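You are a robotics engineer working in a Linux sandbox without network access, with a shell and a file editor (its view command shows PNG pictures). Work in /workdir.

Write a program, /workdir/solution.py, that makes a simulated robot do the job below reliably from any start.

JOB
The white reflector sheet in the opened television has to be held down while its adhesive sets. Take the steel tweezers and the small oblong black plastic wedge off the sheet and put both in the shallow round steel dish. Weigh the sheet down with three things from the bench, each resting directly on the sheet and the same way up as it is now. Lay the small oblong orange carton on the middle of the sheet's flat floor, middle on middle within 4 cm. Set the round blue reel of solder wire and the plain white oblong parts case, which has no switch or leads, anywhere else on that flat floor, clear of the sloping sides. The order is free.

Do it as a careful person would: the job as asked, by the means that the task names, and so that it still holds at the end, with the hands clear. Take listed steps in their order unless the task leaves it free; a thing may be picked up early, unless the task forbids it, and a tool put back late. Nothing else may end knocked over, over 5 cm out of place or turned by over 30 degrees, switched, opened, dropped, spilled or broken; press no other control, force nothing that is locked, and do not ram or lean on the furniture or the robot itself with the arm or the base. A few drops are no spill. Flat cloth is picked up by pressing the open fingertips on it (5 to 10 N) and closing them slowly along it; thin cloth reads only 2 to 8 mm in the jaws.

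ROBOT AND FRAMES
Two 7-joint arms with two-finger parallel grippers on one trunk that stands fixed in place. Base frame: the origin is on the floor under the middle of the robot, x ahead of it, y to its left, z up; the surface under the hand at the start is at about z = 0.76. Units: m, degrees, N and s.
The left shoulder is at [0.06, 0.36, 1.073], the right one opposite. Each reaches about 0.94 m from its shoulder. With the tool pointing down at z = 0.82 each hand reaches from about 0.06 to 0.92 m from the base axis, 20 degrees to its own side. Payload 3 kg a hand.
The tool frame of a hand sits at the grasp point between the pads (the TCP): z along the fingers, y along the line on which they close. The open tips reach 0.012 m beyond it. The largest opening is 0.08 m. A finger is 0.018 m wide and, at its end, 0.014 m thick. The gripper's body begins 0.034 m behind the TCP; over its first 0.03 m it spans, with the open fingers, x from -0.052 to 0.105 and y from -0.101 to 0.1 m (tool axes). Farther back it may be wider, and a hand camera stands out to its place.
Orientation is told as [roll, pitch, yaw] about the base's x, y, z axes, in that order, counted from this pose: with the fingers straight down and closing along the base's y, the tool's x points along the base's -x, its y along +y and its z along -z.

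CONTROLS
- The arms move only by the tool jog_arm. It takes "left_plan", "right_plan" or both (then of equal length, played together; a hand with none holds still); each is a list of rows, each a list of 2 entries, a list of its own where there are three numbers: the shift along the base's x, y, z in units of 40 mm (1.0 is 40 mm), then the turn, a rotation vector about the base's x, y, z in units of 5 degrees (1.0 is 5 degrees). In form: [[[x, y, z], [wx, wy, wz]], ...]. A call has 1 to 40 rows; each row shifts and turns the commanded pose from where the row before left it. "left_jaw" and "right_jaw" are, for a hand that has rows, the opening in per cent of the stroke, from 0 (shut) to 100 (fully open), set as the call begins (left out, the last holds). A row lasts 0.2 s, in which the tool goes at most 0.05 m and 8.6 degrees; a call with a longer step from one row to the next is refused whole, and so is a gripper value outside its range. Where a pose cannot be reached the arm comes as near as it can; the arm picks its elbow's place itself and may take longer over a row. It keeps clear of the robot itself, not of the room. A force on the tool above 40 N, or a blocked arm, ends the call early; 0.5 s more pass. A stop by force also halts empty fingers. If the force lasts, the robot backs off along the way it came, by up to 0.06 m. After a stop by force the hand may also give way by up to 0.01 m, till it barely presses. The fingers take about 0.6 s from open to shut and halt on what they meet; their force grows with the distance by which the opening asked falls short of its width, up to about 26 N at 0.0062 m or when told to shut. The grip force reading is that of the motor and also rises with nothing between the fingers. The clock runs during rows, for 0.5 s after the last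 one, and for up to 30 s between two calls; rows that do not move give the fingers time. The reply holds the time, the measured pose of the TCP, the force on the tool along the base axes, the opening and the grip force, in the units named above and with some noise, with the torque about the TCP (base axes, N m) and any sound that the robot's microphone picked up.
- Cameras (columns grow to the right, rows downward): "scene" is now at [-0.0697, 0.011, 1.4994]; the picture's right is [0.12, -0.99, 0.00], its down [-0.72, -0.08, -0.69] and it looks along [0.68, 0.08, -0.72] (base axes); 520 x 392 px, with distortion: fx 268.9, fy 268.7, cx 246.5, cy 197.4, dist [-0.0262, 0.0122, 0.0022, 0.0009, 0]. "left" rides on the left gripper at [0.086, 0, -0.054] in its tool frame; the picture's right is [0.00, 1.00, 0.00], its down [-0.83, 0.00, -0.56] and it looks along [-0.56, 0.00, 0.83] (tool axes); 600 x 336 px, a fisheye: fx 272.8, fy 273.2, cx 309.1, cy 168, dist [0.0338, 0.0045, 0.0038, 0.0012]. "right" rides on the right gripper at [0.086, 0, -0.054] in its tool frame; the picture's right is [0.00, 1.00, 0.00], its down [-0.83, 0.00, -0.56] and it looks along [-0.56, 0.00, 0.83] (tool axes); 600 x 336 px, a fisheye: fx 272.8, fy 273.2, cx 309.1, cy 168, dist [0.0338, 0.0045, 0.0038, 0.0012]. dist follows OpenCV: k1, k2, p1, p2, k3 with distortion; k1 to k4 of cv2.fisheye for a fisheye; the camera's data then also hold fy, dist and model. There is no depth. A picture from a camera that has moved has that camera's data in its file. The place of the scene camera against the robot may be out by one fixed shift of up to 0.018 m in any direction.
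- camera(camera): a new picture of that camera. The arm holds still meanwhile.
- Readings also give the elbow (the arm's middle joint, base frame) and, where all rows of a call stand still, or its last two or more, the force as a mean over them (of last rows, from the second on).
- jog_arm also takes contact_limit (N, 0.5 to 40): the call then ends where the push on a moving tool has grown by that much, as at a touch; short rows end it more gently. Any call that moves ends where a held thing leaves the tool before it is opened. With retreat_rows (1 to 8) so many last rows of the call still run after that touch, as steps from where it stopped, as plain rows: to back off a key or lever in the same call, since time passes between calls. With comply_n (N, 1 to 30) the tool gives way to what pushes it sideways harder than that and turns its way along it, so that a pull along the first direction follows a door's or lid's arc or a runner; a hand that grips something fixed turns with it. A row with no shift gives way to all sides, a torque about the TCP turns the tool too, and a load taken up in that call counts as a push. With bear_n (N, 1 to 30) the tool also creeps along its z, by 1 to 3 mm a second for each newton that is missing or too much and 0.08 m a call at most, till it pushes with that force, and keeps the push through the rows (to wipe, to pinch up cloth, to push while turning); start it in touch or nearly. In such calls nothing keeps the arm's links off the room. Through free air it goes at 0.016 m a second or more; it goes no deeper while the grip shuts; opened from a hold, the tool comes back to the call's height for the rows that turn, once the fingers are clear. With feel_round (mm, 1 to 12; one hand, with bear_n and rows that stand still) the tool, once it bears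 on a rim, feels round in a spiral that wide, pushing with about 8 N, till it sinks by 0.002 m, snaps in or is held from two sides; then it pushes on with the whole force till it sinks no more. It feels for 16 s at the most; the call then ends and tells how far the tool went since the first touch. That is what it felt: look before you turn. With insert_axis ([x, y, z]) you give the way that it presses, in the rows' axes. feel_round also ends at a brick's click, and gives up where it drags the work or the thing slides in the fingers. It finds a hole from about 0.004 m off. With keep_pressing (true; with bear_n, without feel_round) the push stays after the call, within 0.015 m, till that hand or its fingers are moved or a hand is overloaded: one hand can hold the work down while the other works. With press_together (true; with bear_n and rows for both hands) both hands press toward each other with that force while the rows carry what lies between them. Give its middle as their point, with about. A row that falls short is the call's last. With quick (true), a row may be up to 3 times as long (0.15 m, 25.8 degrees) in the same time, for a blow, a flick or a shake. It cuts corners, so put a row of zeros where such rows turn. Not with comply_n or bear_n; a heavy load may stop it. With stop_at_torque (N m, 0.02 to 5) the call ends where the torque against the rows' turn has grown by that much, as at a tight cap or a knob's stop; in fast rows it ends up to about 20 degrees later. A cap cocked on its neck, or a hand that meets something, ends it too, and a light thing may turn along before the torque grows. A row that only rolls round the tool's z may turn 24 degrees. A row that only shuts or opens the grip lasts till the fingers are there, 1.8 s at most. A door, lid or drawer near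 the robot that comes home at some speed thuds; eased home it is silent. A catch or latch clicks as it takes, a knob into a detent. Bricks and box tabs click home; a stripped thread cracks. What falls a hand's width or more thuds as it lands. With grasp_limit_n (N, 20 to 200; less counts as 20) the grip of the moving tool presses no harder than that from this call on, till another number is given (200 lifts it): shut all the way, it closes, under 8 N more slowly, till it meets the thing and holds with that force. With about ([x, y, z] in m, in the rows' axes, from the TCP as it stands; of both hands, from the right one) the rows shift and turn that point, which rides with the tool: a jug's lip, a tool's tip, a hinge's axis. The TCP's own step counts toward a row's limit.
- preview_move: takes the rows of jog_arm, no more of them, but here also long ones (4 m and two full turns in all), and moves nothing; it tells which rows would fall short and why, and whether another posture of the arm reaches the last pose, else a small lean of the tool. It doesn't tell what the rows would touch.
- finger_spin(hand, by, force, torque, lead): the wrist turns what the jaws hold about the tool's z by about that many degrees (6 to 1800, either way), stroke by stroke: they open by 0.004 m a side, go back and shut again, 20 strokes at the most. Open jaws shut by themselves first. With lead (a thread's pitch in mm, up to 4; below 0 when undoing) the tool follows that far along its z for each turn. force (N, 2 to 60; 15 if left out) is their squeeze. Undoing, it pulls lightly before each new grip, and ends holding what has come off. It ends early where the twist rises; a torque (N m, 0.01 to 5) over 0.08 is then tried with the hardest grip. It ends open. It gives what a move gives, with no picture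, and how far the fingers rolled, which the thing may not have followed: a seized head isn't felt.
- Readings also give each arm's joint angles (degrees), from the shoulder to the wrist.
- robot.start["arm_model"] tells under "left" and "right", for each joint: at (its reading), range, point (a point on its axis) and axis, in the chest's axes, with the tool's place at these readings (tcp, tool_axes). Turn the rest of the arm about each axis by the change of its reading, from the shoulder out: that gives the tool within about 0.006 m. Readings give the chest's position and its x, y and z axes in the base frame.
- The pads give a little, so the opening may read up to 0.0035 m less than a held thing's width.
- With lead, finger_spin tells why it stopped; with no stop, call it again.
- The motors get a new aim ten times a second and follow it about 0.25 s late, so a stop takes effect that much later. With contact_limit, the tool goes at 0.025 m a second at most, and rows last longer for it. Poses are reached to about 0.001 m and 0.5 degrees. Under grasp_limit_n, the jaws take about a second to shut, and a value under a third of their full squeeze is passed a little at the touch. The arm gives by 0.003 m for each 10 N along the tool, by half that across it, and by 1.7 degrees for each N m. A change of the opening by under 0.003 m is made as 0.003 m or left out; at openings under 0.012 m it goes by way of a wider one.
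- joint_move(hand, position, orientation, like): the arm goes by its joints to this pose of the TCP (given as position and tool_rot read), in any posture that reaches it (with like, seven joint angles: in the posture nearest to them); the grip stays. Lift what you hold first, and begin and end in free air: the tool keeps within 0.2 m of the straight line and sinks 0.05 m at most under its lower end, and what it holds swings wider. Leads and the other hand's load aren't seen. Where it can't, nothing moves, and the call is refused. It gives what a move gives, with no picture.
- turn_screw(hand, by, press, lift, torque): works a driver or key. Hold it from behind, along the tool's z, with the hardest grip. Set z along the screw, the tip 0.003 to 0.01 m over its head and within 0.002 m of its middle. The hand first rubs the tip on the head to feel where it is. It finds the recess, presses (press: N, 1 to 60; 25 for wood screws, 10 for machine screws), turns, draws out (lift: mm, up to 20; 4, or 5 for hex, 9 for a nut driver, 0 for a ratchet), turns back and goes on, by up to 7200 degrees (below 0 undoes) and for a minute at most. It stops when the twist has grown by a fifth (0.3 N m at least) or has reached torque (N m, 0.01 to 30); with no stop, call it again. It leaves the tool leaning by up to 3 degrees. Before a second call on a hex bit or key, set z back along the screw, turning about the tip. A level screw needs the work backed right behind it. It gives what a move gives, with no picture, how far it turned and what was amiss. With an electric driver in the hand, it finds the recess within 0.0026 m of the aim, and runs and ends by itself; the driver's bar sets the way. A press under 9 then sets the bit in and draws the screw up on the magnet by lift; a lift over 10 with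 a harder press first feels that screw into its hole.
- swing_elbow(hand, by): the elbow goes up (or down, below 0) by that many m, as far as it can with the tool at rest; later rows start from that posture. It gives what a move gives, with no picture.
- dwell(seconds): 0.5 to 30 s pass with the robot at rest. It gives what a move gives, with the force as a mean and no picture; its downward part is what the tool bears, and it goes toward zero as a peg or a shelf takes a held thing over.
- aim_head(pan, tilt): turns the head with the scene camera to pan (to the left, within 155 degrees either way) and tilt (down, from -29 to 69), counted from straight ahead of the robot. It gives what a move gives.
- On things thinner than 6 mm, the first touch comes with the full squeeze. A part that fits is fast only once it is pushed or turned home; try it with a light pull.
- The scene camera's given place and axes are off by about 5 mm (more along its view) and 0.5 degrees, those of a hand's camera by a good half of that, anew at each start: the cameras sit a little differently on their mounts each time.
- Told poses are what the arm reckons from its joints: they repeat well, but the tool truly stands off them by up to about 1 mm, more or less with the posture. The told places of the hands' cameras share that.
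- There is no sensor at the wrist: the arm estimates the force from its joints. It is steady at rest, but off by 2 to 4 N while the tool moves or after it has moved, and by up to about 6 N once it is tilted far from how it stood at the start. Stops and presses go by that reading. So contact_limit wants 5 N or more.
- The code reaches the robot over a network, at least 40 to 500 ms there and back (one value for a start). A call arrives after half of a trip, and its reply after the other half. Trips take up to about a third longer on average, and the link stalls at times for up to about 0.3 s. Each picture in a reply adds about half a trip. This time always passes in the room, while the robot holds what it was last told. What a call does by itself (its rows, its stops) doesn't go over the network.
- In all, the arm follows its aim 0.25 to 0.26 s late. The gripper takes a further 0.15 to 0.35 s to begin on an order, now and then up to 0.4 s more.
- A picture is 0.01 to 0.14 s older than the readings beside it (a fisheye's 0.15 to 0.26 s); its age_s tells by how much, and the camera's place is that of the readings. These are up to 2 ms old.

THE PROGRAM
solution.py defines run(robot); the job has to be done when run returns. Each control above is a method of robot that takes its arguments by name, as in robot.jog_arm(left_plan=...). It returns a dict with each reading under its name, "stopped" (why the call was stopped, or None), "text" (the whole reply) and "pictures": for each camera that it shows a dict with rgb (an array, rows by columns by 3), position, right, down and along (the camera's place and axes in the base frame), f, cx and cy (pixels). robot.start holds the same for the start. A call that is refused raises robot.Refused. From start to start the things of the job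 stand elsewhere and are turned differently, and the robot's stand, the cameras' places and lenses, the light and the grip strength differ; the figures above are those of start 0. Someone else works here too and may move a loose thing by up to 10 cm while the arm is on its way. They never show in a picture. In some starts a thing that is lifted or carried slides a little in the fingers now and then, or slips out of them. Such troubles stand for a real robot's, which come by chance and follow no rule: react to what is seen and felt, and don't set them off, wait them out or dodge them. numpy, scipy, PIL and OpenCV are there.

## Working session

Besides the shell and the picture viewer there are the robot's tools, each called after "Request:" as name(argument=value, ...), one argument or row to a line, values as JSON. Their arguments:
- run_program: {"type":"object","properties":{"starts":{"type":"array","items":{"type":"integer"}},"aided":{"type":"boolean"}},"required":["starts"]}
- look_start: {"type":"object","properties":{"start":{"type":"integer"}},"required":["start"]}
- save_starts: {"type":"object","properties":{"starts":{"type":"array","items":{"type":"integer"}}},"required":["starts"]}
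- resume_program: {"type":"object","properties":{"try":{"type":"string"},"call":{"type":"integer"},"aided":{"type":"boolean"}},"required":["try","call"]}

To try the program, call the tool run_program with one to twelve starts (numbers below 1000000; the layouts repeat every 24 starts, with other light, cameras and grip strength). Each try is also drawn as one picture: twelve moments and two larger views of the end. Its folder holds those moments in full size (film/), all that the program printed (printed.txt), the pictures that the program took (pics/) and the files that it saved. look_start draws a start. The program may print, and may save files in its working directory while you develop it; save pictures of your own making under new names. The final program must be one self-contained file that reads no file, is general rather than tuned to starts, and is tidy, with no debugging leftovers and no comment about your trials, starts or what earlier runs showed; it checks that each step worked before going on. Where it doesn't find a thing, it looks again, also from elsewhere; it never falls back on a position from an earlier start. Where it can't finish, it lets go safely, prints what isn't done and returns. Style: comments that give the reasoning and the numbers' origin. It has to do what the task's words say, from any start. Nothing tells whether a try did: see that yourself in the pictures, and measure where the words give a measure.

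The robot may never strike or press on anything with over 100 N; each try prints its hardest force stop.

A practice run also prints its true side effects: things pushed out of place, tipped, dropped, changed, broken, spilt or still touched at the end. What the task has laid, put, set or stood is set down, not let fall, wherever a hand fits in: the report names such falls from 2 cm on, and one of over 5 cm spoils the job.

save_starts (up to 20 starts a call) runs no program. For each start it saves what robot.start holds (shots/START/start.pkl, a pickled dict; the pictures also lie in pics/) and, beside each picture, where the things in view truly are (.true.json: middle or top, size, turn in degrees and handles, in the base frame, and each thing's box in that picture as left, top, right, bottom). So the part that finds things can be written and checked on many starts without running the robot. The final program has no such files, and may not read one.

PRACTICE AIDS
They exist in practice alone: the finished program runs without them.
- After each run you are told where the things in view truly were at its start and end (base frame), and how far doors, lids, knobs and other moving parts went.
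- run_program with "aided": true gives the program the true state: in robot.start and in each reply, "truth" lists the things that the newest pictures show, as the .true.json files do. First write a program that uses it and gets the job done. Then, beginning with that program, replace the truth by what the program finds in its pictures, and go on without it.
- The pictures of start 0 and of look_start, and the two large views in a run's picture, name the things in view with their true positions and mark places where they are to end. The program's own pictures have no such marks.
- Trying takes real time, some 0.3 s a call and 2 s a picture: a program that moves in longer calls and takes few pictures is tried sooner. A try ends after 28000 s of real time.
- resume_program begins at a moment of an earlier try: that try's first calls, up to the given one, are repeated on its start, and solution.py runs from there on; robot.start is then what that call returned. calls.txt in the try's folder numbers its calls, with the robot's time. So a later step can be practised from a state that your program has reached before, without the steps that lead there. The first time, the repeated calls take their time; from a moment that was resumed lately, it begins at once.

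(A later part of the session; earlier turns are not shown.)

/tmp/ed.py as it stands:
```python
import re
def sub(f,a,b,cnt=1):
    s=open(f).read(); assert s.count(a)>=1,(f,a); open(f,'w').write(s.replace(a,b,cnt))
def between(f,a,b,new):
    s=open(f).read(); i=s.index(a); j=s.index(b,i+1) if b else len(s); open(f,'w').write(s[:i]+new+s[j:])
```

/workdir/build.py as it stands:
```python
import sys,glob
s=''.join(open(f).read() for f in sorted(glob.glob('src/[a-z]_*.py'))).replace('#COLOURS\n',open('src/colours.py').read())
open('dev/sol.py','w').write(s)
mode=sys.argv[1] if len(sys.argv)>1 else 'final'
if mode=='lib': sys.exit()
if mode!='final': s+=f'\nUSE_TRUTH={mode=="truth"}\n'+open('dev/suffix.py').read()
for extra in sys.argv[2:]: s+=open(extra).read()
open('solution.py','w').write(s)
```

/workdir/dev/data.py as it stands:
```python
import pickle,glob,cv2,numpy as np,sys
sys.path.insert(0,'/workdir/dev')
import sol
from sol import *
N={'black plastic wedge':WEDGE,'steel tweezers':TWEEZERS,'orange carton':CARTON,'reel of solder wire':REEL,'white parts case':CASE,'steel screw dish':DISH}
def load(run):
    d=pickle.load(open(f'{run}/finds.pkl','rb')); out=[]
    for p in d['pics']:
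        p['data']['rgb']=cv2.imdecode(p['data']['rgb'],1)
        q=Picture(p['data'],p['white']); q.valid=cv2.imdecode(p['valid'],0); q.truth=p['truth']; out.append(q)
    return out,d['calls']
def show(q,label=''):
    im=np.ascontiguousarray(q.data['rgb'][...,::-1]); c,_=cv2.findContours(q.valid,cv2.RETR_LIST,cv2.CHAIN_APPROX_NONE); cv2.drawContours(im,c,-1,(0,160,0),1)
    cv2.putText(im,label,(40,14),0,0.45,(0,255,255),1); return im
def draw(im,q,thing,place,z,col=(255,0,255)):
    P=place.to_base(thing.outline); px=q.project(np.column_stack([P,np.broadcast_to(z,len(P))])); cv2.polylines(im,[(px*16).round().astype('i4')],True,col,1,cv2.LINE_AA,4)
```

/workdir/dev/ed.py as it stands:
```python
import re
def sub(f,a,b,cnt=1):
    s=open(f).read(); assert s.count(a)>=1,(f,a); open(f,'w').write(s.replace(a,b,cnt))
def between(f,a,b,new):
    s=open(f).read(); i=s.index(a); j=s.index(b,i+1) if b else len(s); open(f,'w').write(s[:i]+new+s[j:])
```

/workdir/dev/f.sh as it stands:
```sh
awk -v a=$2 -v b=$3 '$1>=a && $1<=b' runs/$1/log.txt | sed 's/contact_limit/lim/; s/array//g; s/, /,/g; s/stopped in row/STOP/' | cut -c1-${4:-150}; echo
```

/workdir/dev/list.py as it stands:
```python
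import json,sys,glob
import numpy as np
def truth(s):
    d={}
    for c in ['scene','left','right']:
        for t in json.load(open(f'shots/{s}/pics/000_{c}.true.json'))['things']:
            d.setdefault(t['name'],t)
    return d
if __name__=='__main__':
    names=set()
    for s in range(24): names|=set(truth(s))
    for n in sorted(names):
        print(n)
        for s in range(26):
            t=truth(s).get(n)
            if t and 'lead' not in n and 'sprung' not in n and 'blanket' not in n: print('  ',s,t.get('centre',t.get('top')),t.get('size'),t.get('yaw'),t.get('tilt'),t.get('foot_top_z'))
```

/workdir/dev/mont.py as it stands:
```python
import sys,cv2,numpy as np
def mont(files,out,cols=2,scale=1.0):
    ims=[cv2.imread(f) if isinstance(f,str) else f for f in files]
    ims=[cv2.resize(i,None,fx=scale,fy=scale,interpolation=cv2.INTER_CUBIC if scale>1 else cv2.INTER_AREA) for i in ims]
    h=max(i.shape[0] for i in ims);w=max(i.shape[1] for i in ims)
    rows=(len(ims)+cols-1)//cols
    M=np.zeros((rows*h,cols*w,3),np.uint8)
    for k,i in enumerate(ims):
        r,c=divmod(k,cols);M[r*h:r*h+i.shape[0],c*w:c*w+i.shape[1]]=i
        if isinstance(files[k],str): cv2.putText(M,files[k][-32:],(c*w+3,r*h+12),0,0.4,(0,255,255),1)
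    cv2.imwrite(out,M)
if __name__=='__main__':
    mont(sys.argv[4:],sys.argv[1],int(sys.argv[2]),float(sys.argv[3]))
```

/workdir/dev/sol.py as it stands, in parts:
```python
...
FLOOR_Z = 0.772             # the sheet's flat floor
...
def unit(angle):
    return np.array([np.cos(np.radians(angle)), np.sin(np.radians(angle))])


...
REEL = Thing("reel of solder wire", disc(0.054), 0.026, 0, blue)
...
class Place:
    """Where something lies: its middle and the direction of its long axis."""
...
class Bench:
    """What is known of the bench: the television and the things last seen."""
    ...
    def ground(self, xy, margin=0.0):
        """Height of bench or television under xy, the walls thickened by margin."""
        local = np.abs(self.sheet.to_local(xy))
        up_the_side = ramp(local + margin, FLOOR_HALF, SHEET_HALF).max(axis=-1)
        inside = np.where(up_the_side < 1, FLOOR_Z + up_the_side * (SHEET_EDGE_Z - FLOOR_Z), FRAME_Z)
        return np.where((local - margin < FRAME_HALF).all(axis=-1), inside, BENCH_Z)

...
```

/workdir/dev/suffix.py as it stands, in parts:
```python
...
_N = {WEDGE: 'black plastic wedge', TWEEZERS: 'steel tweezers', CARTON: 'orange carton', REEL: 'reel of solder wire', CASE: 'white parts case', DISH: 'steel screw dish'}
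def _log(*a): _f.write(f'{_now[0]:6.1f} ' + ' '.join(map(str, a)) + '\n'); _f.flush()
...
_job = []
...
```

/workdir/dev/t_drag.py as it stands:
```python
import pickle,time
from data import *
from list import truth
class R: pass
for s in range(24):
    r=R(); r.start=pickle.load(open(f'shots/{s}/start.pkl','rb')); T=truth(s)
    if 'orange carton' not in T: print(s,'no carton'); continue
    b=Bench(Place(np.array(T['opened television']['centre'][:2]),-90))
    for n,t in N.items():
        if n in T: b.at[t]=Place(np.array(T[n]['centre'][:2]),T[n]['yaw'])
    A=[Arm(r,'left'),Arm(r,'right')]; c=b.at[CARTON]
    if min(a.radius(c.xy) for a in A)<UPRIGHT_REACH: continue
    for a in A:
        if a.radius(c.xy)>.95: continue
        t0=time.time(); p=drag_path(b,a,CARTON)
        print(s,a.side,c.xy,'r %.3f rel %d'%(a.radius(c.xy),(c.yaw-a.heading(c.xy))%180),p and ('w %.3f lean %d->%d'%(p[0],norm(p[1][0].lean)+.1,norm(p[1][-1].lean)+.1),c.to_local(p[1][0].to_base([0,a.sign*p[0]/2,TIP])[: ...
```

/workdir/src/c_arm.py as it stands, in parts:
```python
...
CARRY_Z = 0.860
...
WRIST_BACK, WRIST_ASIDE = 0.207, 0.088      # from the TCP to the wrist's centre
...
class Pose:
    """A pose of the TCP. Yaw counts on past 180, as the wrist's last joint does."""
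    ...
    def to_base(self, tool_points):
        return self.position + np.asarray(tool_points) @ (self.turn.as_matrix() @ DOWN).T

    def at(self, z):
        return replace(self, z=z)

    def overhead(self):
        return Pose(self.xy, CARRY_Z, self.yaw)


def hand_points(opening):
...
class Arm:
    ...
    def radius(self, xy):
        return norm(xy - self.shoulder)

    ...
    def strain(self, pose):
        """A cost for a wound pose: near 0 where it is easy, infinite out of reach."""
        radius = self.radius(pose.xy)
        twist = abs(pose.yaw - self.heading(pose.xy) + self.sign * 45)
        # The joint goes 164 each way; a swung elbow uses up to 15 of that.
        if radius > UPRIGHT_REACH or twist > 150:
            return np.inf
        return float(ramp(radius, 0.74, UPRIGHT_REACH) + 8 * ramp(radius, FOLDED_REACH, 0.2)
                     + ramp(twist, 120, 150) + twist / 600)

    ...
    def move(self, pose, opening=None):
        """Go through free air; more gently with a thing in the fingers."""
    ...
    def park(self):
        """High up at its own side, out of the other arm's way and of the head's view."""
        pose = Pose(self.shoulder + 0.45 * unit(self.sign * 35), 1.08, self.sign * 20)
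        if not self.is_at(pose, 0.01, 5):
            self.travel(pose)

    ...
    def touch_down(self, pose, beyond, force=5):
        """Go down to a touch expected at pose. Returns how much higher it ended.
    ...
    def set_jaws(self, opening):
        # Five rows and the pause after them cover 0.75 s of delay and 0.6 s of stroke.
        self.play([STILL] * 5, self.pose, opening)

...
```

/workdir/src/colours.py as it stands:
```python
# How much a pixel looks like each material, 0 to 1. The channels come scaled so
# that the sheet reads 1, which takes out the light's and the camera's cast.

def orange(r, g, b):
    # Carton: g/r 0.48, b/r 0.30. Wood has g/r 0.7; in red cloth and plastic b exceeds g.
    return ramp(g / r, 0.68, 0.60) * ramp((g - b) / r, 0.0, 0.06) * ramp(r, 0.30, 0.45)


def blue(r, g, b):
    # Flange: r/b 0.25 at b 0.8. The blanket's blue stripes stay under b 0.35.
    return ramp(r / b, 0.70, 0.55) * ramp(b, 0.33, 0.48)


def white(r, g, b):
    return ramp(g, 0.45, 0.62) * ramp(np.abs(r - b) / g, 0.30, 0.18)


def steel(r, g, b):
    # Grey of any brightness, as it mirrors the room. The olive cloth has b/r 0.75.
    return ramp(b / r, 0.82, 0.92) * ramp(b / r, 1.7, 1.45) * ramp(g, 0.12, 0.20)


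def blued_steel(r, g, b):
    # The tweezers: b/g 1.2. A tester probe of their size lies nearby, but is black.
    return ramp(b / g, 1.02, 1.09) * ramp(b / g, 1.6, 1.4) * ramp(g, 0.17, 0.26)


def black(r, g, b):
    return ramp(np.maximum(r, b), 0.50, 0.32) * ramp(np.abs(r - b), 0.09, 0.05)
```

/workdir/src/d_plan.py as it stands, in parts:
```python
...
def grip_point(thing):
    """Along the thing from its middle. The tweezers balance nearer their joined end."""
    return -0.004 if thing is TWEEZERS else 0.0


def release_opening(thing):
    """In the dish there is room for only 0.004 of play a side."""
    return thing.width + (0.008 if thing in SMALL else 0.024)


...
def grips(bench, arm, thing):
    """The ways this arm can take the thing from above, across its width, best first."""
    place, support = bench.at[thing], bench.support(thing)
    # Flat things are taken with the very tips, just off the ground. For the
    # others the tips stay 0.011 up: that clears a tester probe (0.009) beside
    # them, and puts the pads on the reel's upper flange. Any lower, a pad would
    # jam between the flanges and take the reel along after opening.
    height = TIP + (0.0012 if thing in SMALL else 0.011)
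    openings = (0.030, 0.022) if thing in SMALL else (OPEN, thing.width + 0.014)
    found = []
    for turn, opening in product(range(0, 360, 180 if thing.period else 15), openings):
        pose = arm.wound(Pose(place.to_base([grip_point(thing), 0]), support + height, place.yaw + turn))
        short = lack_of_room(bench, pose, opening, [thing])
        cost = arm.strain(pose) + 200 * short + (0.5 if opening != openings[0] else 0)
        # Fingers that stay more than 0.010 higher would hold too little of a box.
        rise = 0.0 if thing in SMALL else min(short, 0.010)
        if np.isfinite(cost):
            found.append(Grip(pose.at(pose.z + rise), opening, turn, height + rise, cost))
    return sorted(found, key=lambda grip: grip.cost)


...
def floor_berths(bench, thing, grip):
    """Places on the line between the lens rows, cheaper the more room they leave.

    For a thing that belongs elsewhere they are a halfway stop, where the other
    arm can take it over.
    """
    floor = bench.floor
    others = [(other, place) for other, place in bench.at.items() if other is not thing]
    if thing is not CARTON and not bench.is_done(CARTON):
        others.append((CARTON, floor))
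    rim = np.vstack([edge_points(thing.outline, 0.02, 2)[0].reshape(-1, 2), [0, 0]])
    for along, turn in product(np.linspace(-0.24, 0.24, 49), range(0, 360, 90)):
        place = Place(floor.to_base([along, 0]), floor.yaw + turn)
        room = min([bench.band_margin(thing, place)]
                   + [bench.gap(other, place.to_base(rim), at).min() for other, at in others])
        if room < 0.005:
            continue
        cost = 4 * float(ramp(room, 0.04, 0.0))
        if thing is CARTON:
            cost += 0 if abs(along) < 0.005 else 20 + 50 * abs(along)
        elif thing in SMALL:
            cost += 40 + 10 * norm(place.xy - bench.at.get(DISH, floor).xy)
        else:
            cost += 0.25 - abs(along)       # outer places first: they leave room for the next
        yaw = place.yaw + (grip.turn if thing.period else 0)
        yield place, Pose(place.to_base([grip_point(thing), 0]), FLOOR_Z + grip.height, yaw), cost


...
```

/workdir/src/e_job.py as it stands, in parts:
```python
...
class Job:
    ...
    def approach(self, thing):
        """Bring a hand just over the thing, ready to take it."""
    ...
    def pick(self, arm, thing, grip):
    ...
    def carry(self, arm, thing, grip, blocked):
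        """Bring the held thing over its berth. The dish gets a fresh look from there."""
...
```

View /tmp/m.png

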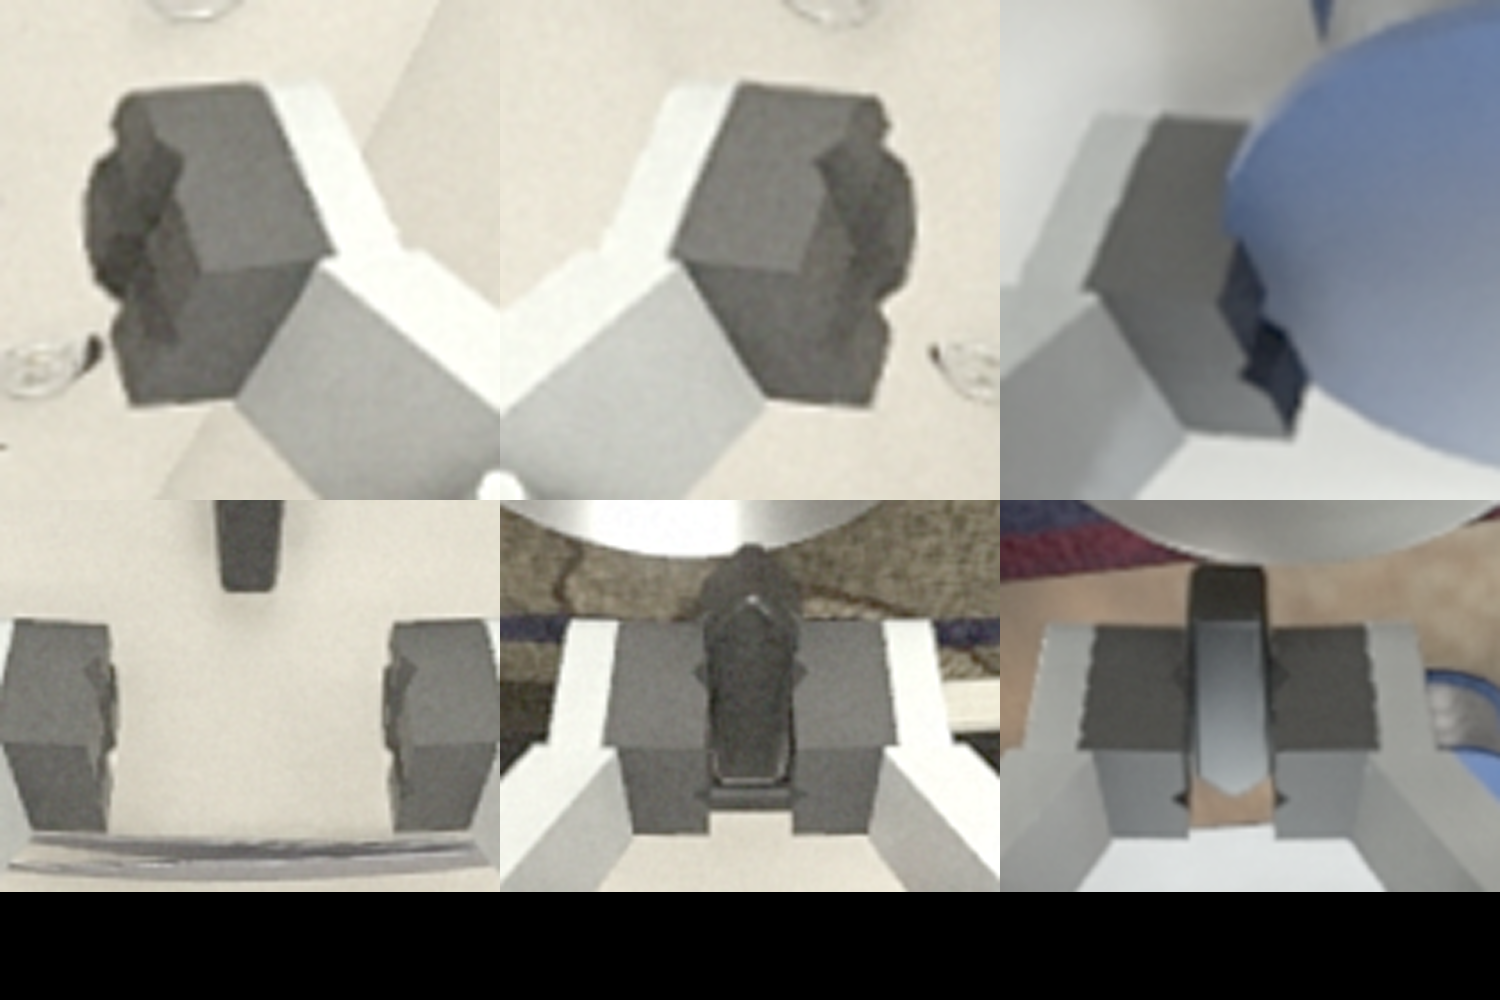

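```bash
cd /workdir
cat > dev/g.sh <<'E'
# g.sh run pattern [n] [width]
grep -E "$2" runs/$1/log.txt | head -${3:-30} | sed 's/contact_limit/lim/; s/array//g; s/, /,/g; s/q \[[^]]*\]//; s/stopped in row/STOP/; s/the force on the tool//' | cut -c1-${4:-170}; echo
E
sh dev/g.sh 008_start12 "40 N|PICK|PRINT" 9; sh dev/g.sh 008_start15 "stopped|PICK|PRINT|DRAW|heard|sound" 16 330
```

```text
  51.9 PICK left black wedge 
  96.8 PICK left steel tweezers 
 140.2 PICK left reel of solder wire 
 179.1 PICK left orange carton 
 181.3 PRINT Note: the fingers met something on their way down to the orange carton.
 191.5 PICK left orange carton 
 193.6 PRINT Note: the fingers met something on their way down to the orange carton.
 203.7 PICK left orange carton 
 205.7 PRINT Note: the fingers met something on their way down to the orange carton.

  38.9 PICK left black wedge 
  57.9   jog left 10 {'lim': 5} [0.5077,-0.1922,0.7794] [0.2,-0.2,-90.2] F [-0.6,0.4,1.4] w 0.0087  STOP 10 (left hand):  changed by as much as was asked; the commanded pose now lies on the row's line,as far along as the tool got 
  74.6 PICK left steel tweezers 
 114.3 PICK right reel of solder wire 
 131.8   jog right 10 {'lim': 5} [0.4536,0.1358,0.7969] [-0.4,-0.2,90.0] F [0.6,0.1,1.2] w 0.0496  STOP 10 (right hand):  changed by as much as was asked; the commanded pose now lies on the row's line,as far along as the tool got 
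 138.3 DRAW_NEARER orange carton
 156.7   jog left 14 {'lim': 5} [0.8186,0.0813,0.7979] [4.1,-0.1,-110.4] F [0.1,-1.0,2.0] w 0.0635  STOP 8 (left hand):  changed by as much as was asked; the commanded pose now lies on the row's line,as far along as the tool got 
 174.1 PICK left orange carton 
 184.1   jog left 16 {} [0.6155,0.2218,0.8601] [0.1,0.0,-59.9] F [-0.3,0.7,-0.6] w 0.0  STOP 9 (left hand): the held thing left the tool; the commanded pose is now the measured one 
 184.1 PRINT Note: the orange carton slipped out of the fingers.
 195.7 PICK left orange carton 
 226.0 PICK left white parts case 
 245.5   jog left 10 {'lim': 5} [0.4533,0.5254,0.794] [0.1,0.1,-90.1] F [-0.3,0.9,1.6] w 0.0484   ['heard: thud']
 397.9 PICK right reel of solder wire 
 401.7   jog right 8 {'lim': 7} [0.4413,-0.3175,0.7877] [0.0,0.2,45.3] F [0.7,-0.2,1.5] w 0.08  STOP 7 (right hand):  changed by as much as was asked; the commanded pose now lies on the row's line,as far along as the tool got 
 410.4 PRINT Note: the fingers did not shut on the reel of solder wire.
```

```bash
cd /workdir && sh dev/f.sh 008_start12 176 182 200; sh dev/g.sh 008_start12 "40 N" 2; sh dev/f.sh 008_start15 184 250 120 | grep -v "jog left [2-5] {"
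```

```text
 177.2   jog left 2 {} [0.6657,-0.0233,0.8243] [0.1,0.2,-107.7] F [0.3,-0.5,1.0] w 0.0784 q [23,48,12,85,-12,49,-69]  
 177.2 FIND orange carton pic 17 r 0.13 none true ([0.665,-0.024,0.775],-108.0,0) 0.0s
 179.1   jog left 2 {'left_jaw': 100.0} [0.6657,-0.0233,0.8243] [0.1,0.2,-107.7] F [0.3,-0.4,1.0] w 0.0784 q [23,48,12,85,-12,49,-69]  
 179.1    -> left Grip(pose=Pose(xy=([ 0.665,-0.024]),z=0.794,yaw=-108.0,lean=([0.,0.])),opening=0.08,turn=0,height=0.033,cost=8.451000915441288)
 179.1 PICK left orange carton 
 181.3   jog left 6 {'lim': 10} [0.6657,-0.0236,0.808] [0.0,0.2,-107.7] F [-1.1,-0.1,0.1] w 0.0784 q [23,50,12,84,-12,48,-69] STOP 6 (left hand): the force on the tool changed by as much as was asked;
 181.3 PRINT Note: the fingers met something on their way down to the orange carton.

 218.1   jog left 6 {'lim': 10} [0.6656,-0.0258,0.8251] [-1.3,-0.4,-108.2] F [-0.5,-0.1,7.9] w 0.08  STOP 4 (left hand):  passed its limit at 40 N (the readings are from 

 184.1   jog left 16 {} [0.6155,0.2218,0.8601] [0.1,0.0,-59.9] F [-0.3,0.7,-0.6] w 0.0 q [40,25,-26,122,18,36,-58] STOP 
 184.1 PRINT Note: the orange carton slipped out of the fingers.
 184.1 SEARCH orange carton
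 186.8   jog left 11 {'left_jaw': 100.0} [0.6161,0.2217,0.9501] [0.0,20.5,-5.8] F [1.3,1.6,-0.9] w 0.0797 q [43,28,-34,1
 187.8 FIND orange carton pic 21 r 0.2 none true ([0.565,0.19,0.803],-78.0,7) 0.0s
 187.8 APPROACH orange carton
 191.7   jog left 13 {'left_jaw': 100.0} [0.5647,0.1901,0.8601] [0.1,0.1,-78.1] F [-0.1,0.0,0.7] w 0.0797 q [41,19,-22,1
 192.6 FIND orange carton pic 22 r 0.13 none true ([0.565,0.19,0.803],-78.0,7) 0.0s
 194.6 FIND orange carton pic 23 r 0.13 none true ([0.565,0.19,0.803],-78.0,7) 0.0s
 195.7    -> left Grip(pose=Pose(xy=([0.565,0.19 ]),z=0.8013498013250704,yaw=-78.0,lean=([0.,0.])),opening=0.054,turn=0,
 195.7 PICK left orange carton 
 197.4   jog left 6 {'lim': 10} [0.5653,0.1894,0.8077] [0.1,0.1,-78.1] F [-0.4,0.6,1.9] w 0.0536 q [40,26,-20,130,19,27,
 199.6   jog left 8 {'lim': 7} [0.5651,0.1897,0.8018] [0.2,0.1,-78.1] F [0.0,0.3,4.5] w 0.0536 q [40,27,-19,129,19,26,-7
 202.9 PUT left orange carton 
 202.9 CARRY left orange carton  
 205.3   jog left 8 {} [0.4531,0.3436,0.8601] [0.0,0.1,-89.7] F [0.5,-0.5,1.3] w 0.0397 q [32,0,-30,158,-1,23,-87]  
 205.3    -> Berth(place=Place(xy=([0.4534  ,0.344248]),yaw=270.0,score=0.0),pose=Pose(xy=([0.4534  ,0.344248]),z=0.8013
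 208.8   jog left 9 {'lim': 10} [0.4537,0.3432,0.8074] [0.0,0.2,-89.8] F [0.3,0.7,-0.6] w 0.0397 q [32,12,-25,156,20,14,
 211.3   jog left 10 {'lim': 5} [0.4536,0.3436,0.799] [-0.1,0.2,-89.7] F [0.2,0.4,0.4] w 0.0397 q [30,14,-23,155,22,13,-
 215.4 CONFIRM left orange carton
 217.8 FIND orange carton pic 24 r 0.05 none true ([0.453,0.344,0.791],-89.0,3) 0.0s
 217.8 APPROACH white parts case
 221.8   jog left 15 {'left_jaw': 100.0} [0.2781,-0.1592,0.8598] [-0.2,0.0,-100.9] F [-0.1,1.9,0.9] w 0.0797 q [69,21,-2
 222.7 FIND white parts case pic 25 r 0.13 none true ([0.279,-0.159,0.777],79.0,0) 0.0s
 224.9 FIND white parts case pic 26 r 0.13 none true ([0.279,-0.159,0.777],79.0,0) 0.0s
 226.0    -> left Grip(pose=Pose(xy=([ 0.279,-0.159]),z=0.784,yaw=-101.0,lean=([0.,0.])),opening=0.08,turn=180,height=0.
 226.0 PICK left white parts case 
 227.8   jog left 6 {'lim': 10} [0.2786,-0.1588,0.7903] [-0.2,-0.2,-100.9] F [0.8,-0.3,1.0] w 0.0797 q [70,30,-2,123,3,2
 229.9   jog left 8 {'lim': 7} [0.2784,-0.1588,0.7846] [-0.2,-0.2,-100.9] F [0.9,0.2,1.4] w 0.0797 q [70,31,-2,123,3,26,
 233.2 PUT left white parts case 
 233.2 CARRY left white parts case  
 239.3   jog left 27 {} [0.4527,0.5245,0.8602] [0.2,0.2,-90.1] F [-0.2,-1.2,-0.2] w 0.0484 q [25,6,-46,152,10,24,-120]  
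 239.3    -> Berth(place=Place(xy=([0.4534  ,0.524248]),yaw=90.0,score=0.0),pose=Pose(xy=([0.4534  ,0.524248]),z=0.795,y
 243.0   jog left 10 {'lim': 10} [0.4533,0.5245,0.8013] [0.2,0.2,-90.1] F [-1.0,-0.2,0.9] w 0.0484 q [17,18,-33,149,33,1
 245.5   jog left 10 {'lim': 5} [0.4533,0.5254,0.794] [0.1,0.1,-90.1] F [-0.3,0.9,1.6] w 0.0484 q [15,20,-31,148,35,17,-
 249.4 CONFIRM left white parts case
```

View /workdir/runs/008_start15/film.png

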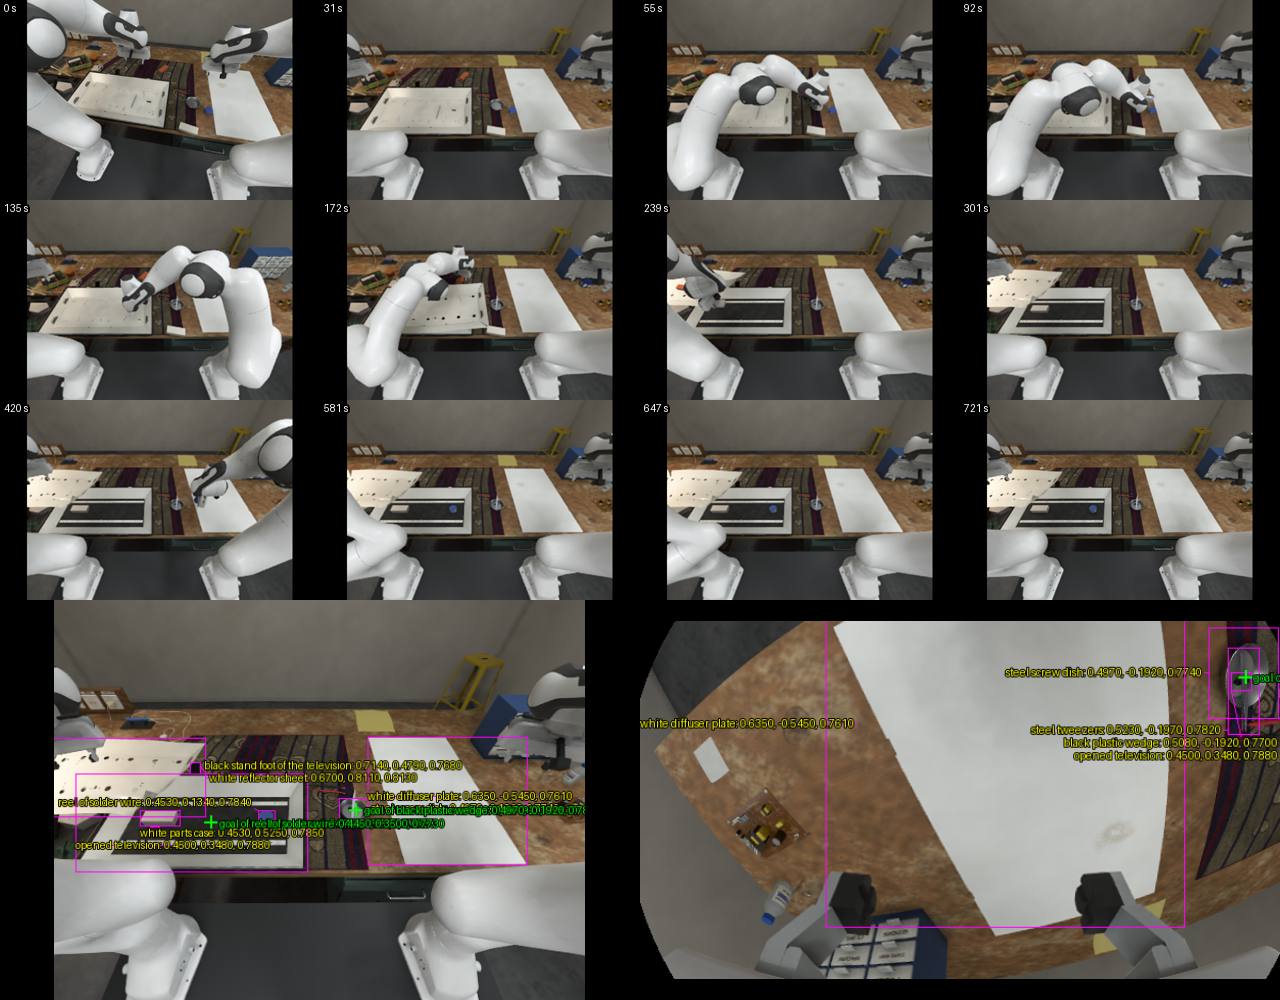

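```bash
cd /workdir && cat > dev/v2.py <<'E'
from data import *
from mont import mont
ims=[]
for s in (3,11,12,15):
    P,C=load(f'runs/008_start{s}')
    cs=[c for c in C if 'reel' in c['thing'] and c['radius']==0.05][:2]
    for c in cs: ims.append(show(P[c['pic']],f'{s}:{c["pic"]}')[:260,80:530])
mont(ims,'/tmp/m.png',4,1)
E
python3 dev/v2.py
```

```text
(no output)
```

View /tmp/m.png

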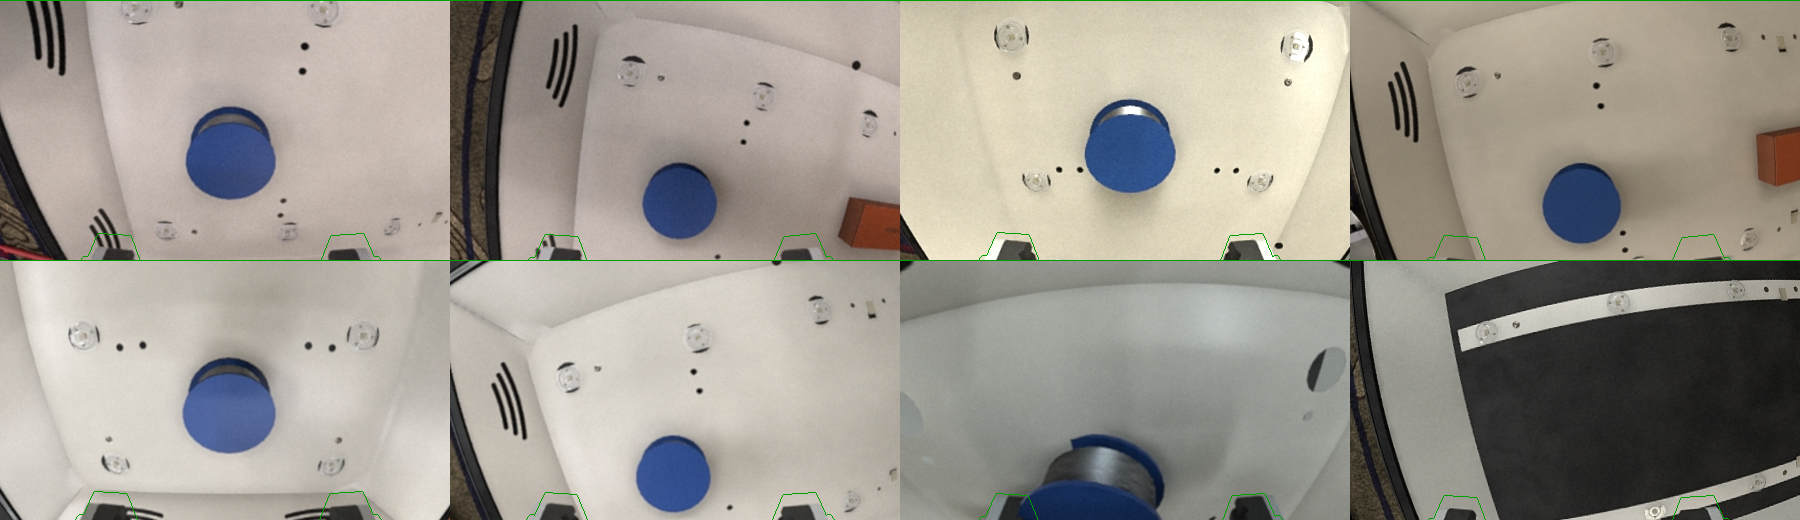

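```bash
cd /workdir && cat > /tmp/e3.py <<'E'
import sys; sys.path.insert(0,'dev')
from ed import *
sub('src/d_plan.py','''def release_opening(thing):''','''def hand_pose(thing, place, z, yaw):
    """The hand's pose for holding a thing that lies level at place.

    A groove as wide as the reel's flange runs across each pad. A flange that
    got into it would stay on the opened finger, so the hand holds the reel
    tipped about the closing line, with its camera side up.
    """
    pitch = -22 if thing is REEL else 0
    return Pose(place.to_base([grip_point(thing), 0]), z, yaw, pitch * unit(yaw))


def release_opening(thing):''')
sub('src/d_plan.py','Pose(place.to_base([grip_point(thing), 0]), support + height, place.yaw + turn)','hand_pose(thing, place, support + height, place.yaw + turn)')
sub('src/d_plan.py','Pose(place.to_base([grip_point(thing), 0]), FLOOR_Z + grip.height, yaw)','hand_pose(thing, place, FLOOR_Z + grip.height, yaw)')
sub('src/d_plan.py','else 0.011)','else 0.009)')
sub('src/c_arm.py','''        radius = self.radius(pose.xy)
        twist''','''        radius = self.radius(pose.to_base([0, 0, -WRIST_BACK])[:2])
        twist''')
sub('src/c_arm.py','''    def overhead(self):
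        return Pose(self.xy, CARRY_Z, self.yaw)
''','''    def overhead(self):
        """At carrying height, without a lean that would turn the camera away from the ground."""
        return Pose(self.xy, CARRY_Z, self.yaw, self.lean * (self.lean @ unit(self.yaw) < 0))
''')
E
python3 /tmp/e3.py; cat > dev/x_reel.py <<'E'

def _work(self):
    rob = self.robot
    for a in self.arms: a.park()
    rob.aim_head(pan=0, tilt=50); rob.camera(camera='scene')
    b = self.bench = Bench(Place(np.array(_T['opened television']['centre'][:2]), -90)); _job.append(self)
    for t, n in _N.items():
        if n in _T: b.at[t] = Place(np.array(_T[n]['centre'][:2]), _T[n]['yaw'] if t.period else 0)
    rng = np.random.default_rng(int(b.at[REEL].xy[0] * 1000))
    arm, grip = self.approach(REEL); self.pick(arm, REEL, grip)
    berth = self.carry(arm, REEL, grip, []); h = grip.pose.z - (_T[_N[REEL]]['centre'][2] - .013)
    gaps = [1.5] * 5 + [3] * 5 + [6] * 4 + [0] * 5 + [-2] * 6
    for i, gap in enumerate(gaps):
        pose = replace(berth.pose, xy=berth.pose.xy + rng.uniform(-.02, .02, 2), z=FLOOR_Z + h + gap / 1000)
        arm.move(pose.at(pose.z + .015))
        early = arm.touch_down(pose, 0.0); st = arm.reply['stopped']; w = arm.opening
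        arm.held = None; arm.set_jaws(.078); arm.move(arm.pose.at(.83))
        pic = rob.camera(camera=arm.side)
        r = _T[_N[REEL]]; s = _T['white reflector sheet']
        _log('RESULT', i, 'gap', gap, 'h %.1f' % (h * 1000), 'w', w, 'early %.1f' % (early * 1000), 'SPIKE' if st and '40 N' in st else 'touch' if st else '-', 'd', ((r['centre'][:2] - pose.xy) * 1000).round(), r['centre'][2], r['tilt'], s['centre'])
        if r['centre'][2] > .79 or s['centre'][2] > .784: break
        h = rng.uniform(.018, .030)
        g = replace(pose, xy=np.array(r['centre'][:2]) + rng.uniform(-.003, .003, 2), z=FLOOR_Z + h)
        arm.move(g.at(.83)); arm.move(g); arm.set_jaws(0.); arm.held = REEL; _log('   gripped', arm.opening); arm.move(g.at(.82))
Job.work = _work
E
python3 build.py truth dev/x_reel.py
```

```text
(no output)
```

Request:
run_program(
  starts=[7,15],
  aided=true,
)

```text
start 7: the program ran to its end; ended at 48 s after 23 calls; force stops 1, the hardest at 40 N; side effects: none; picture: runs/009_start7/film.png
truly, at the start (base frame, m): steel tweezers middle [0.489, 0.192, 0.773], turned -4.0 degrees; steel screw dish middle [0.536, -0.184, 0.774], turned 38.0 degrees; black plastic wedge middle [0.498, 0.08, 0.777], turned -91.0 degrees; orange carton middle [0.827, 0.013, 0.775], turned -154.0 degrees; backlight pan of the television top [0.495, 0.3, 0.773], turned -90.0 degrees; white parts case middle [0.4, -0.226, 0.777], turned -82.0 degrees; reel of solder wire middle [0.428, -0.354, 0.773], turned 110.0 degrees; heart pattern blanket middle [0.685, 0.193, 0.761], its own corners [[0.31, 0.683, 0.761], [0.31, -0.265, 0.761], [1.06, -0.265, 0.761], [1.06, 0.532, 0.761]], 100% lying open; black lead of the LED tester middle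 [0.691, 0.279, 0.764]; red lead of the LED tester middle [0.681, 0.294, 0.764]; white reflector sheet middle [0.501, 0.299, 0.782], its own corners [[0.301, 0.648, 0.809], [0.301, -0.048, 0.809], [0.702, -0.048, 0.808], [0.702, 0.648, 0.808]], 100% lying open; opened television middle [0.5, 0.298, 0.788], turned -90.0 degrees; sprung leg of the steel tweezers middle [0.488, 0.192, 0.776], turned to 3.4 degrees (shut 0.0, open 4.0); black stand foot of the television middle [0.764, 0.429, 0.768], turned -164.0 degrees; red probe of the LED tester middle [0.65, -0.172, 0.766], turned -98.0 degrees; black probe of the LED tester middle [0.68, -0.172, 0.766], turned -98.0 degrees
truly, at the end (base frame, m): steel screw dish middle [0.536, -0.184, 0.774], turned 38.0 degrees; black plastic wedge middle [0.499, 0.08, 0.777], turned -91.0 degrees; orange carton middle [0.827, 0.013, 0.775], turned -154.0 degrees; backlight pan of the television top [0.495, 0.3, 0.773], turned -90.0 degrees; white parts case middle [0.4, -0.226, 0.777], turned -82.0 degrees; reel of solder wire middle [0.501, 0.509, 0.784], turned -131.0 degrees; red lead of the multimeter middle [0.489, 0.689, 0.758]; black lead of the multimeter middle [0.449, 0.688, 0.746]; white diffuser plate middle [0.685, -0.595, 0.761], turned 0.0 degrees; white reflector sheet middle [0.502, 0.299, 0.782], its own corners [[0.302, 0.648, 0.808], [0.301, -0.048, 0.808], [0.702, -0.049, 0.809], [0.703, 0.647, 0.81]], 100% lying open; opened television middle [0.5, 0.299, 0.788], turned -90.0 degrees
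truly, parts that move: sprung leg of the steel tweezers turns from 0 (shut) to 4 (open) degrees: 3.4 at the start, 3.4 to 3.4 on the way, 3.4 at the end; top drawer of the chest slides from 0 (shut) to 380 (open) mm: 0 at the start, 0 to 0 on the way, 0 at the end; second drawer of the chest slides from 0 (shut) to 380 (open) mm: 0 at the start, 0 to 0 on the way, 0 at the end; red rocker switch of the LED tester turns from -12 (shut) to 12 (open) degrees: -12 at the start, -12 to -12 on the way, -12 at the end
Stopped: the left arm was stopped: stopped in row 5 (left hand): the force on the tool passed its limit at 40 N (the readings are from after the stop); the commanded pose is now the measured one.
Not done, or not seen in its place: black wedge, steel tweezers, orange carton, white parts case.

start 15: the program ran to its end; ended at 50 s after 31 calls; force stops 1, the hardest at 40 N; side effects: none; picture: runs/009_start15/film.png
truly, at the start (base frame, m): steel tweezers middle [0.439, 0.242, 0.773], turned -4.0 degrees; steel screw dish middle [0.496, -0.192, 0.774], turned -169.0 degrees; black plastic wedge middle [0.448, 0.13, 0.777], turned -91.0 degrees; orange carton middle [0.848, 0.071, 0.775], turned -31.0 degrees; backlight pan of the television top [0.445, 0.35, 0.773], turned -90.0 degrees; white parts case middle [0.279, -0.159, 0.777], turned 79.0 degrees; reel of solder wire middle [0.447, -0.304, 0.773], turned -23.0 degrees; heart pattern blanket middle [0.635, 0.243, 0.761], its own corners [[0.26, 0.733, 0.761], [0.26, -0.215, 0.761], [1.01, -0.215, 0.761], [1.01, 0.582, 0.761]], 100% lying open; red probe of the LED tester middle [0.6, -0.123, 0.766], turned -98.0 degrees; sprung leg of the steel tweezers middle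 [0.438, 0.242, 0.776], turned to 3.4 degrees (shut 0.0, open 4.0); black probe of the LED tester middle [0.63, -0.123, 0.766], turned -98.0 degrees; black lead of the LED tester middle [0.641, 0.329, 0.764]; red lead of the LED tester middle [0.631, 0.344, 0.764]; white reflector sheet middle [0.451, 0.349, 0.782], its own corners [[0.251, 0.698, 0.809], [0.251, 0.002, 0.809], [0.652, 0.002, 0.808], [0.652, 0.698, 0.808]], 100% lying open; opened television middle [0.45, 0.348, 0.788], turned -90.0 degrees; white diffuser plate middle [0.635, -0.545, 0.761], turned 0.0 degrees
truly, at the end (base frame, m): steel screw dish middle [0.496, -0.192, 0.774], turned -169.0 degrees; black plastic wedge middle [0.448, 0.13, 0.777], turned -91.0 degrees; orange carton middle [0.848, 0.071, 0.775], turned -31.0 degrees; backlight pan of the television top [0.445, 0.35, 0.773], turned -90.0 degrees; white parts case middle [0.279, -0.159, 0.777], turned 79.0 degrees; reel of solder wire middle [0.444, 0.56, 0.785], turned 46.0 degrees; red lead of the multimeter middle [0.439, 0.739, 0.758]; black lead of the multimeter middle [0.399, 0.738, 0.746]; white diffuser plate middle [0.635, -0.545, 0.761], turned 0.0 degrees; white reflector sheet middle [0.451, 0.349, 0.782], its own corners [[0.251, 0.698, 0.809], [0.251, 0.002, 0.809], [0.652, 0.002, 0.808], [0.652, 0.698, 0.808]], 100% lying open; opened television middle [0.45, 0.348, 0.788], turned -90.0 degrees; LED strip tester middle [0.732, 0.683, 0.78], turned -92.0 degrees; black stand foot of the television middle [0.714, 0.479, 0.768], turned -164.0 degrees
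truly, parts that move: sprung leg of the steel tweezers turns from 0 (shut) to 4 (open) degrees: 3.4 at the start, 3.4 to 3.4 on the way, 3.4 at the end; red rocker switch of the LED tester turns from -12 (shut) to 12 (open) degrees: -12 at the start, -12 to -12 on the way, -12 at the end; top drawer of the chest slides from 0 (shut) to 380 (open) mm: 0 at the start, 0 to 0 on the way, 0 at the end; second drawer of the chest slides from 0 (shut) to 380 (open) mm: 0 at the start, 0 to 0 on the way, 0 at the end
Stopped: the left arm was stopped: stopped in row 5 (left hand): the force on the tool passed its limit at 40 N (the readings are from after the stop); the commanded pose is now the measured one.
Not done, or not seen in its place: black wedge, steel tweezers, orange carton, white parts case.
```

```bash
cd /workdir && for s in 7 15; do sh dev/g.sh 009_start$s "RESULT|PRINT" 30 120; done
```

```text
  38.7 PRINT Stopped: the left arm was stopped: STOP 5 (left hand):  passed its limit at 40 N (the readings are from aft
  47.9 PRINT Not done,or not seen in its place: black wedge,steel tweezers,orange carton,white parts case.

  41.5 PRINT Stopped: the left arm was stopped: STOP 5 (left hand):  passed its limit at 40 N (the readings are from aft
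  50.2 PRINT Not done,or not seen in its place: black wedge,steel tweezers,orange carton,white parts case.
```

```bash
cd /workdir && sh dev/f.sh 009_start7 22 50 200; sh dev/f.sh 009_start15 36 46 200
```

```text
  23.6   jog left 6 {'lim': 10} [0.4285,-0.3541,0.7876] [0.0,22.0,150.0] F [-0.8,-2.4,1.1] w 0.0801 q [56,62,12,69,-38,35,-122]  
  26.0   jog left 8 {'lim': 7} [0.4287,-0.3539,0.7816] [0.0,22.0,150.0] F [-0.1,-3.1,1.0] w 0.0801 q [56,63,12,69,-38,35,-121]  
  28.1   jog left 5 {'left_jaw': 0.0} [0.4288,-0.354,0.7817] [-0.2,22.1,149.9] F [0.1,-3.6,3.5] w 0.0528 q [56,63,12,69,-38,35,-121]  
  29.6   jog left 4 {} [0.4278,-0.3542,0.8595] [0.0,22.0,150.0] F [-0.3,-2.1,0.1] w 0.0528 q [54,54,14,73,-37,40,-123]  
  29.6 CARRY left reel of solder wire  
  37.0   jog left 32 {} [0.4968,0.5076,0.8595] [0.1,22.1,-90.1] F [1.4,-1.0,0.0] w 0.0528 q [12,10,-28,146,-42,26,-68]  
  37.0    -> Berth(place=Place(xy=([0.495,0.508]),yaw=-90,score=0.0),pose=Pose(xy=([0.495,0.508]),z=0.793,yaw=-90,lean=([-1.34711148e-15, 2.20000000e+01])),short=0.0,cost=np.float64(0.4463427708124385
  38.7   jog left 6 {} [0.5008,0.5098,0.7928] [0.3,22.2,-89.9] F [-0.4,0.0,1.4] w 0.053 q [12,23,-29,143,-44,16,-62] STOP 5 (left hand): the force on the tool passed its limit at 40 N (the readings ar
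  38.7 PRINT Stopped: the left arm was stopped: STOP 5 (left hand): the force on the tool passed its limit at 40 N (the readings are from after the stop); the commanded pose is now the measured one.
  38.7 WITHDRAW
  39.9   jog left 8 {'lim': 7} [0.5015,0.5094,0.7923] [0.4,22.2,-89.9] F [-0.3,-0.8,2.1] w 0.053 q [12,23,-28,143,-44,15,-62] STOP 2 (left hand): the force on the tool changed by as much as was asked;
  42.2   jog left 5 {'left_jaw': 97.5} [0.5016,0.5095,0.7925] [0.4,22.2,-89.9] F [0.4,-0.7,0.5] w 0.078 q [12,23,-28,143,-44,15,-62]  
  43.5   jog left 3 {} [0.5011,0.5101,0.8593] [0.4,22.1,-89.9] F [-0.1,-0.6,0.7] w 0.078 q [11,10,-28,145,-42,25,-68]  
  47.9   jog left 18 {} [0.4284,0.6187,1.0795] [-0.1,-0.2,20.0] F [-0.8,-0.2,0.6] w 0.078 q [-4,-20,-29,136,-11,62,-6]  
  47.9 PRINT Not done,or not seen in its place: black wedge,steel tweezers,orange carton,white parts case.

  40.0   jog left 32 {} [0.4438,0.5583,0.8586] [-0.2,22.1,-89.9] F [0.4,-0.1,-1.9] w 0.0533 q [-2,5,-24,151,-53,22,-67]  
  40.0    -> Berth(place=Place(xy=([0.445,0.558]),yaw=-90,score=0.0),pose=Pose(xy=([0.445,0.558]),z=0.793,yaw=-90,lean=([-1.34711148e-15, 2.20000000e+01])),short=0.0,cost=np.float64(0.3103601859288458
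  41.5   jog left 6 {} [0.4482,0.5613,0.7909] [-0.3,22.2,-89.9] F [1.6,1.8,-1.9] w 0.0397 q [2,20,-29,147,-60,12,-56] STOP 5 (left hand): the force on the tool passed its limit at 40 N (the readings a
  41.5 PRINT Stopped: the left arm was stopped: STOP 5 (left hand): the force on the tool passed its limit at 40 N (the readings are from after the stop); the commanded pose is now the measured one.
  41.5 WITHDRAW
  42.8   jog left 7 {'lim': 7} [0.4488,0.5613,0.789] [-0.2,22.2,-89.9] F [1.9,1.9,-1.1] w 0.0397 q [2,21,-30,146,-60,12,-56] STOP 4 (left hand): the force on the tool changed by as much as was asked; 
  44.7   jog left 5 {'left_jaw': 97.5} [0.4488,0.5613,0.789] [-0.3,22.2,-89.9] F [1.7,1.5,-0.7] w 0.0778 q [2,21,-29,146,-60,12,-56]  
  46.0   jog left 3 {} [0.4479,0.5613,0.8599] [-0.3,22.2,-89.9] F [1.7,0.7,-1.6] w 0.0778 q [0,6,-27,151,-52,22,-68]  
```

```bash
cd /workdir && ls runs/008_start11/pics | wc -l; ls runs/008_start11/pics | head -12 | tr '\n' ' '; head -12 runs/008_start11/calls.txt | cut -c1-100; ls -ld --time-style=full-iso runs/00[89]*/film.png dev/x_reel.py dev/g.sh dev/t_drag.py | awk '{print $7,$9}'; sed -i "s/h = grip.pose.z - (_T\[_N\[REEL\]\]\['centre'\]\[2\] - .013)/h = grip.pose.z - .760/" dev/x_reel.py; python3 build.py truth dev/x_reel.py
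```

```text
66
000_left.json 000_left.png 000_right.json 000_right.png 000_scene.json 000_scene.png 005_scene.json 005_scene.png 008_left.json 008_left.png 012_left.json 012_left.png 1 2.4 s jog_arm
2 5.6 s jog_arm
3 6.9 s aim_head
4 7.0 s camera
5 9.9 s jog_arm
6 10.9 s jog_arm
7 11.1 s camera
8 12.6 s jog_arm
9 13.6 s jog_arm
10 13.7 s camera
11 16.2 s jog_arm
12 17.2 s jog_arm
11:25:53.636613558 dev/g.sh
10:05:04.722321703 dev/t_drag.py
11:26:53.867155554 dev/x_reel.py
00:00:00.000000000 runs/008_start0/film.png
00:00:00.000000000 runs/008_start11/film.png
00:00:00.000000000 runs/008_start12/film.png
00:00:00.000000000 runs/008_start15/film.png
00:00:00.000000000 runs/008_start3/film.png
00:00:00.000000000 runs/008_start7/film.png
00:00:00.000000000 runs/009_start15/film.png
00:00:00.000000000 runs/009_start7/film.png
```

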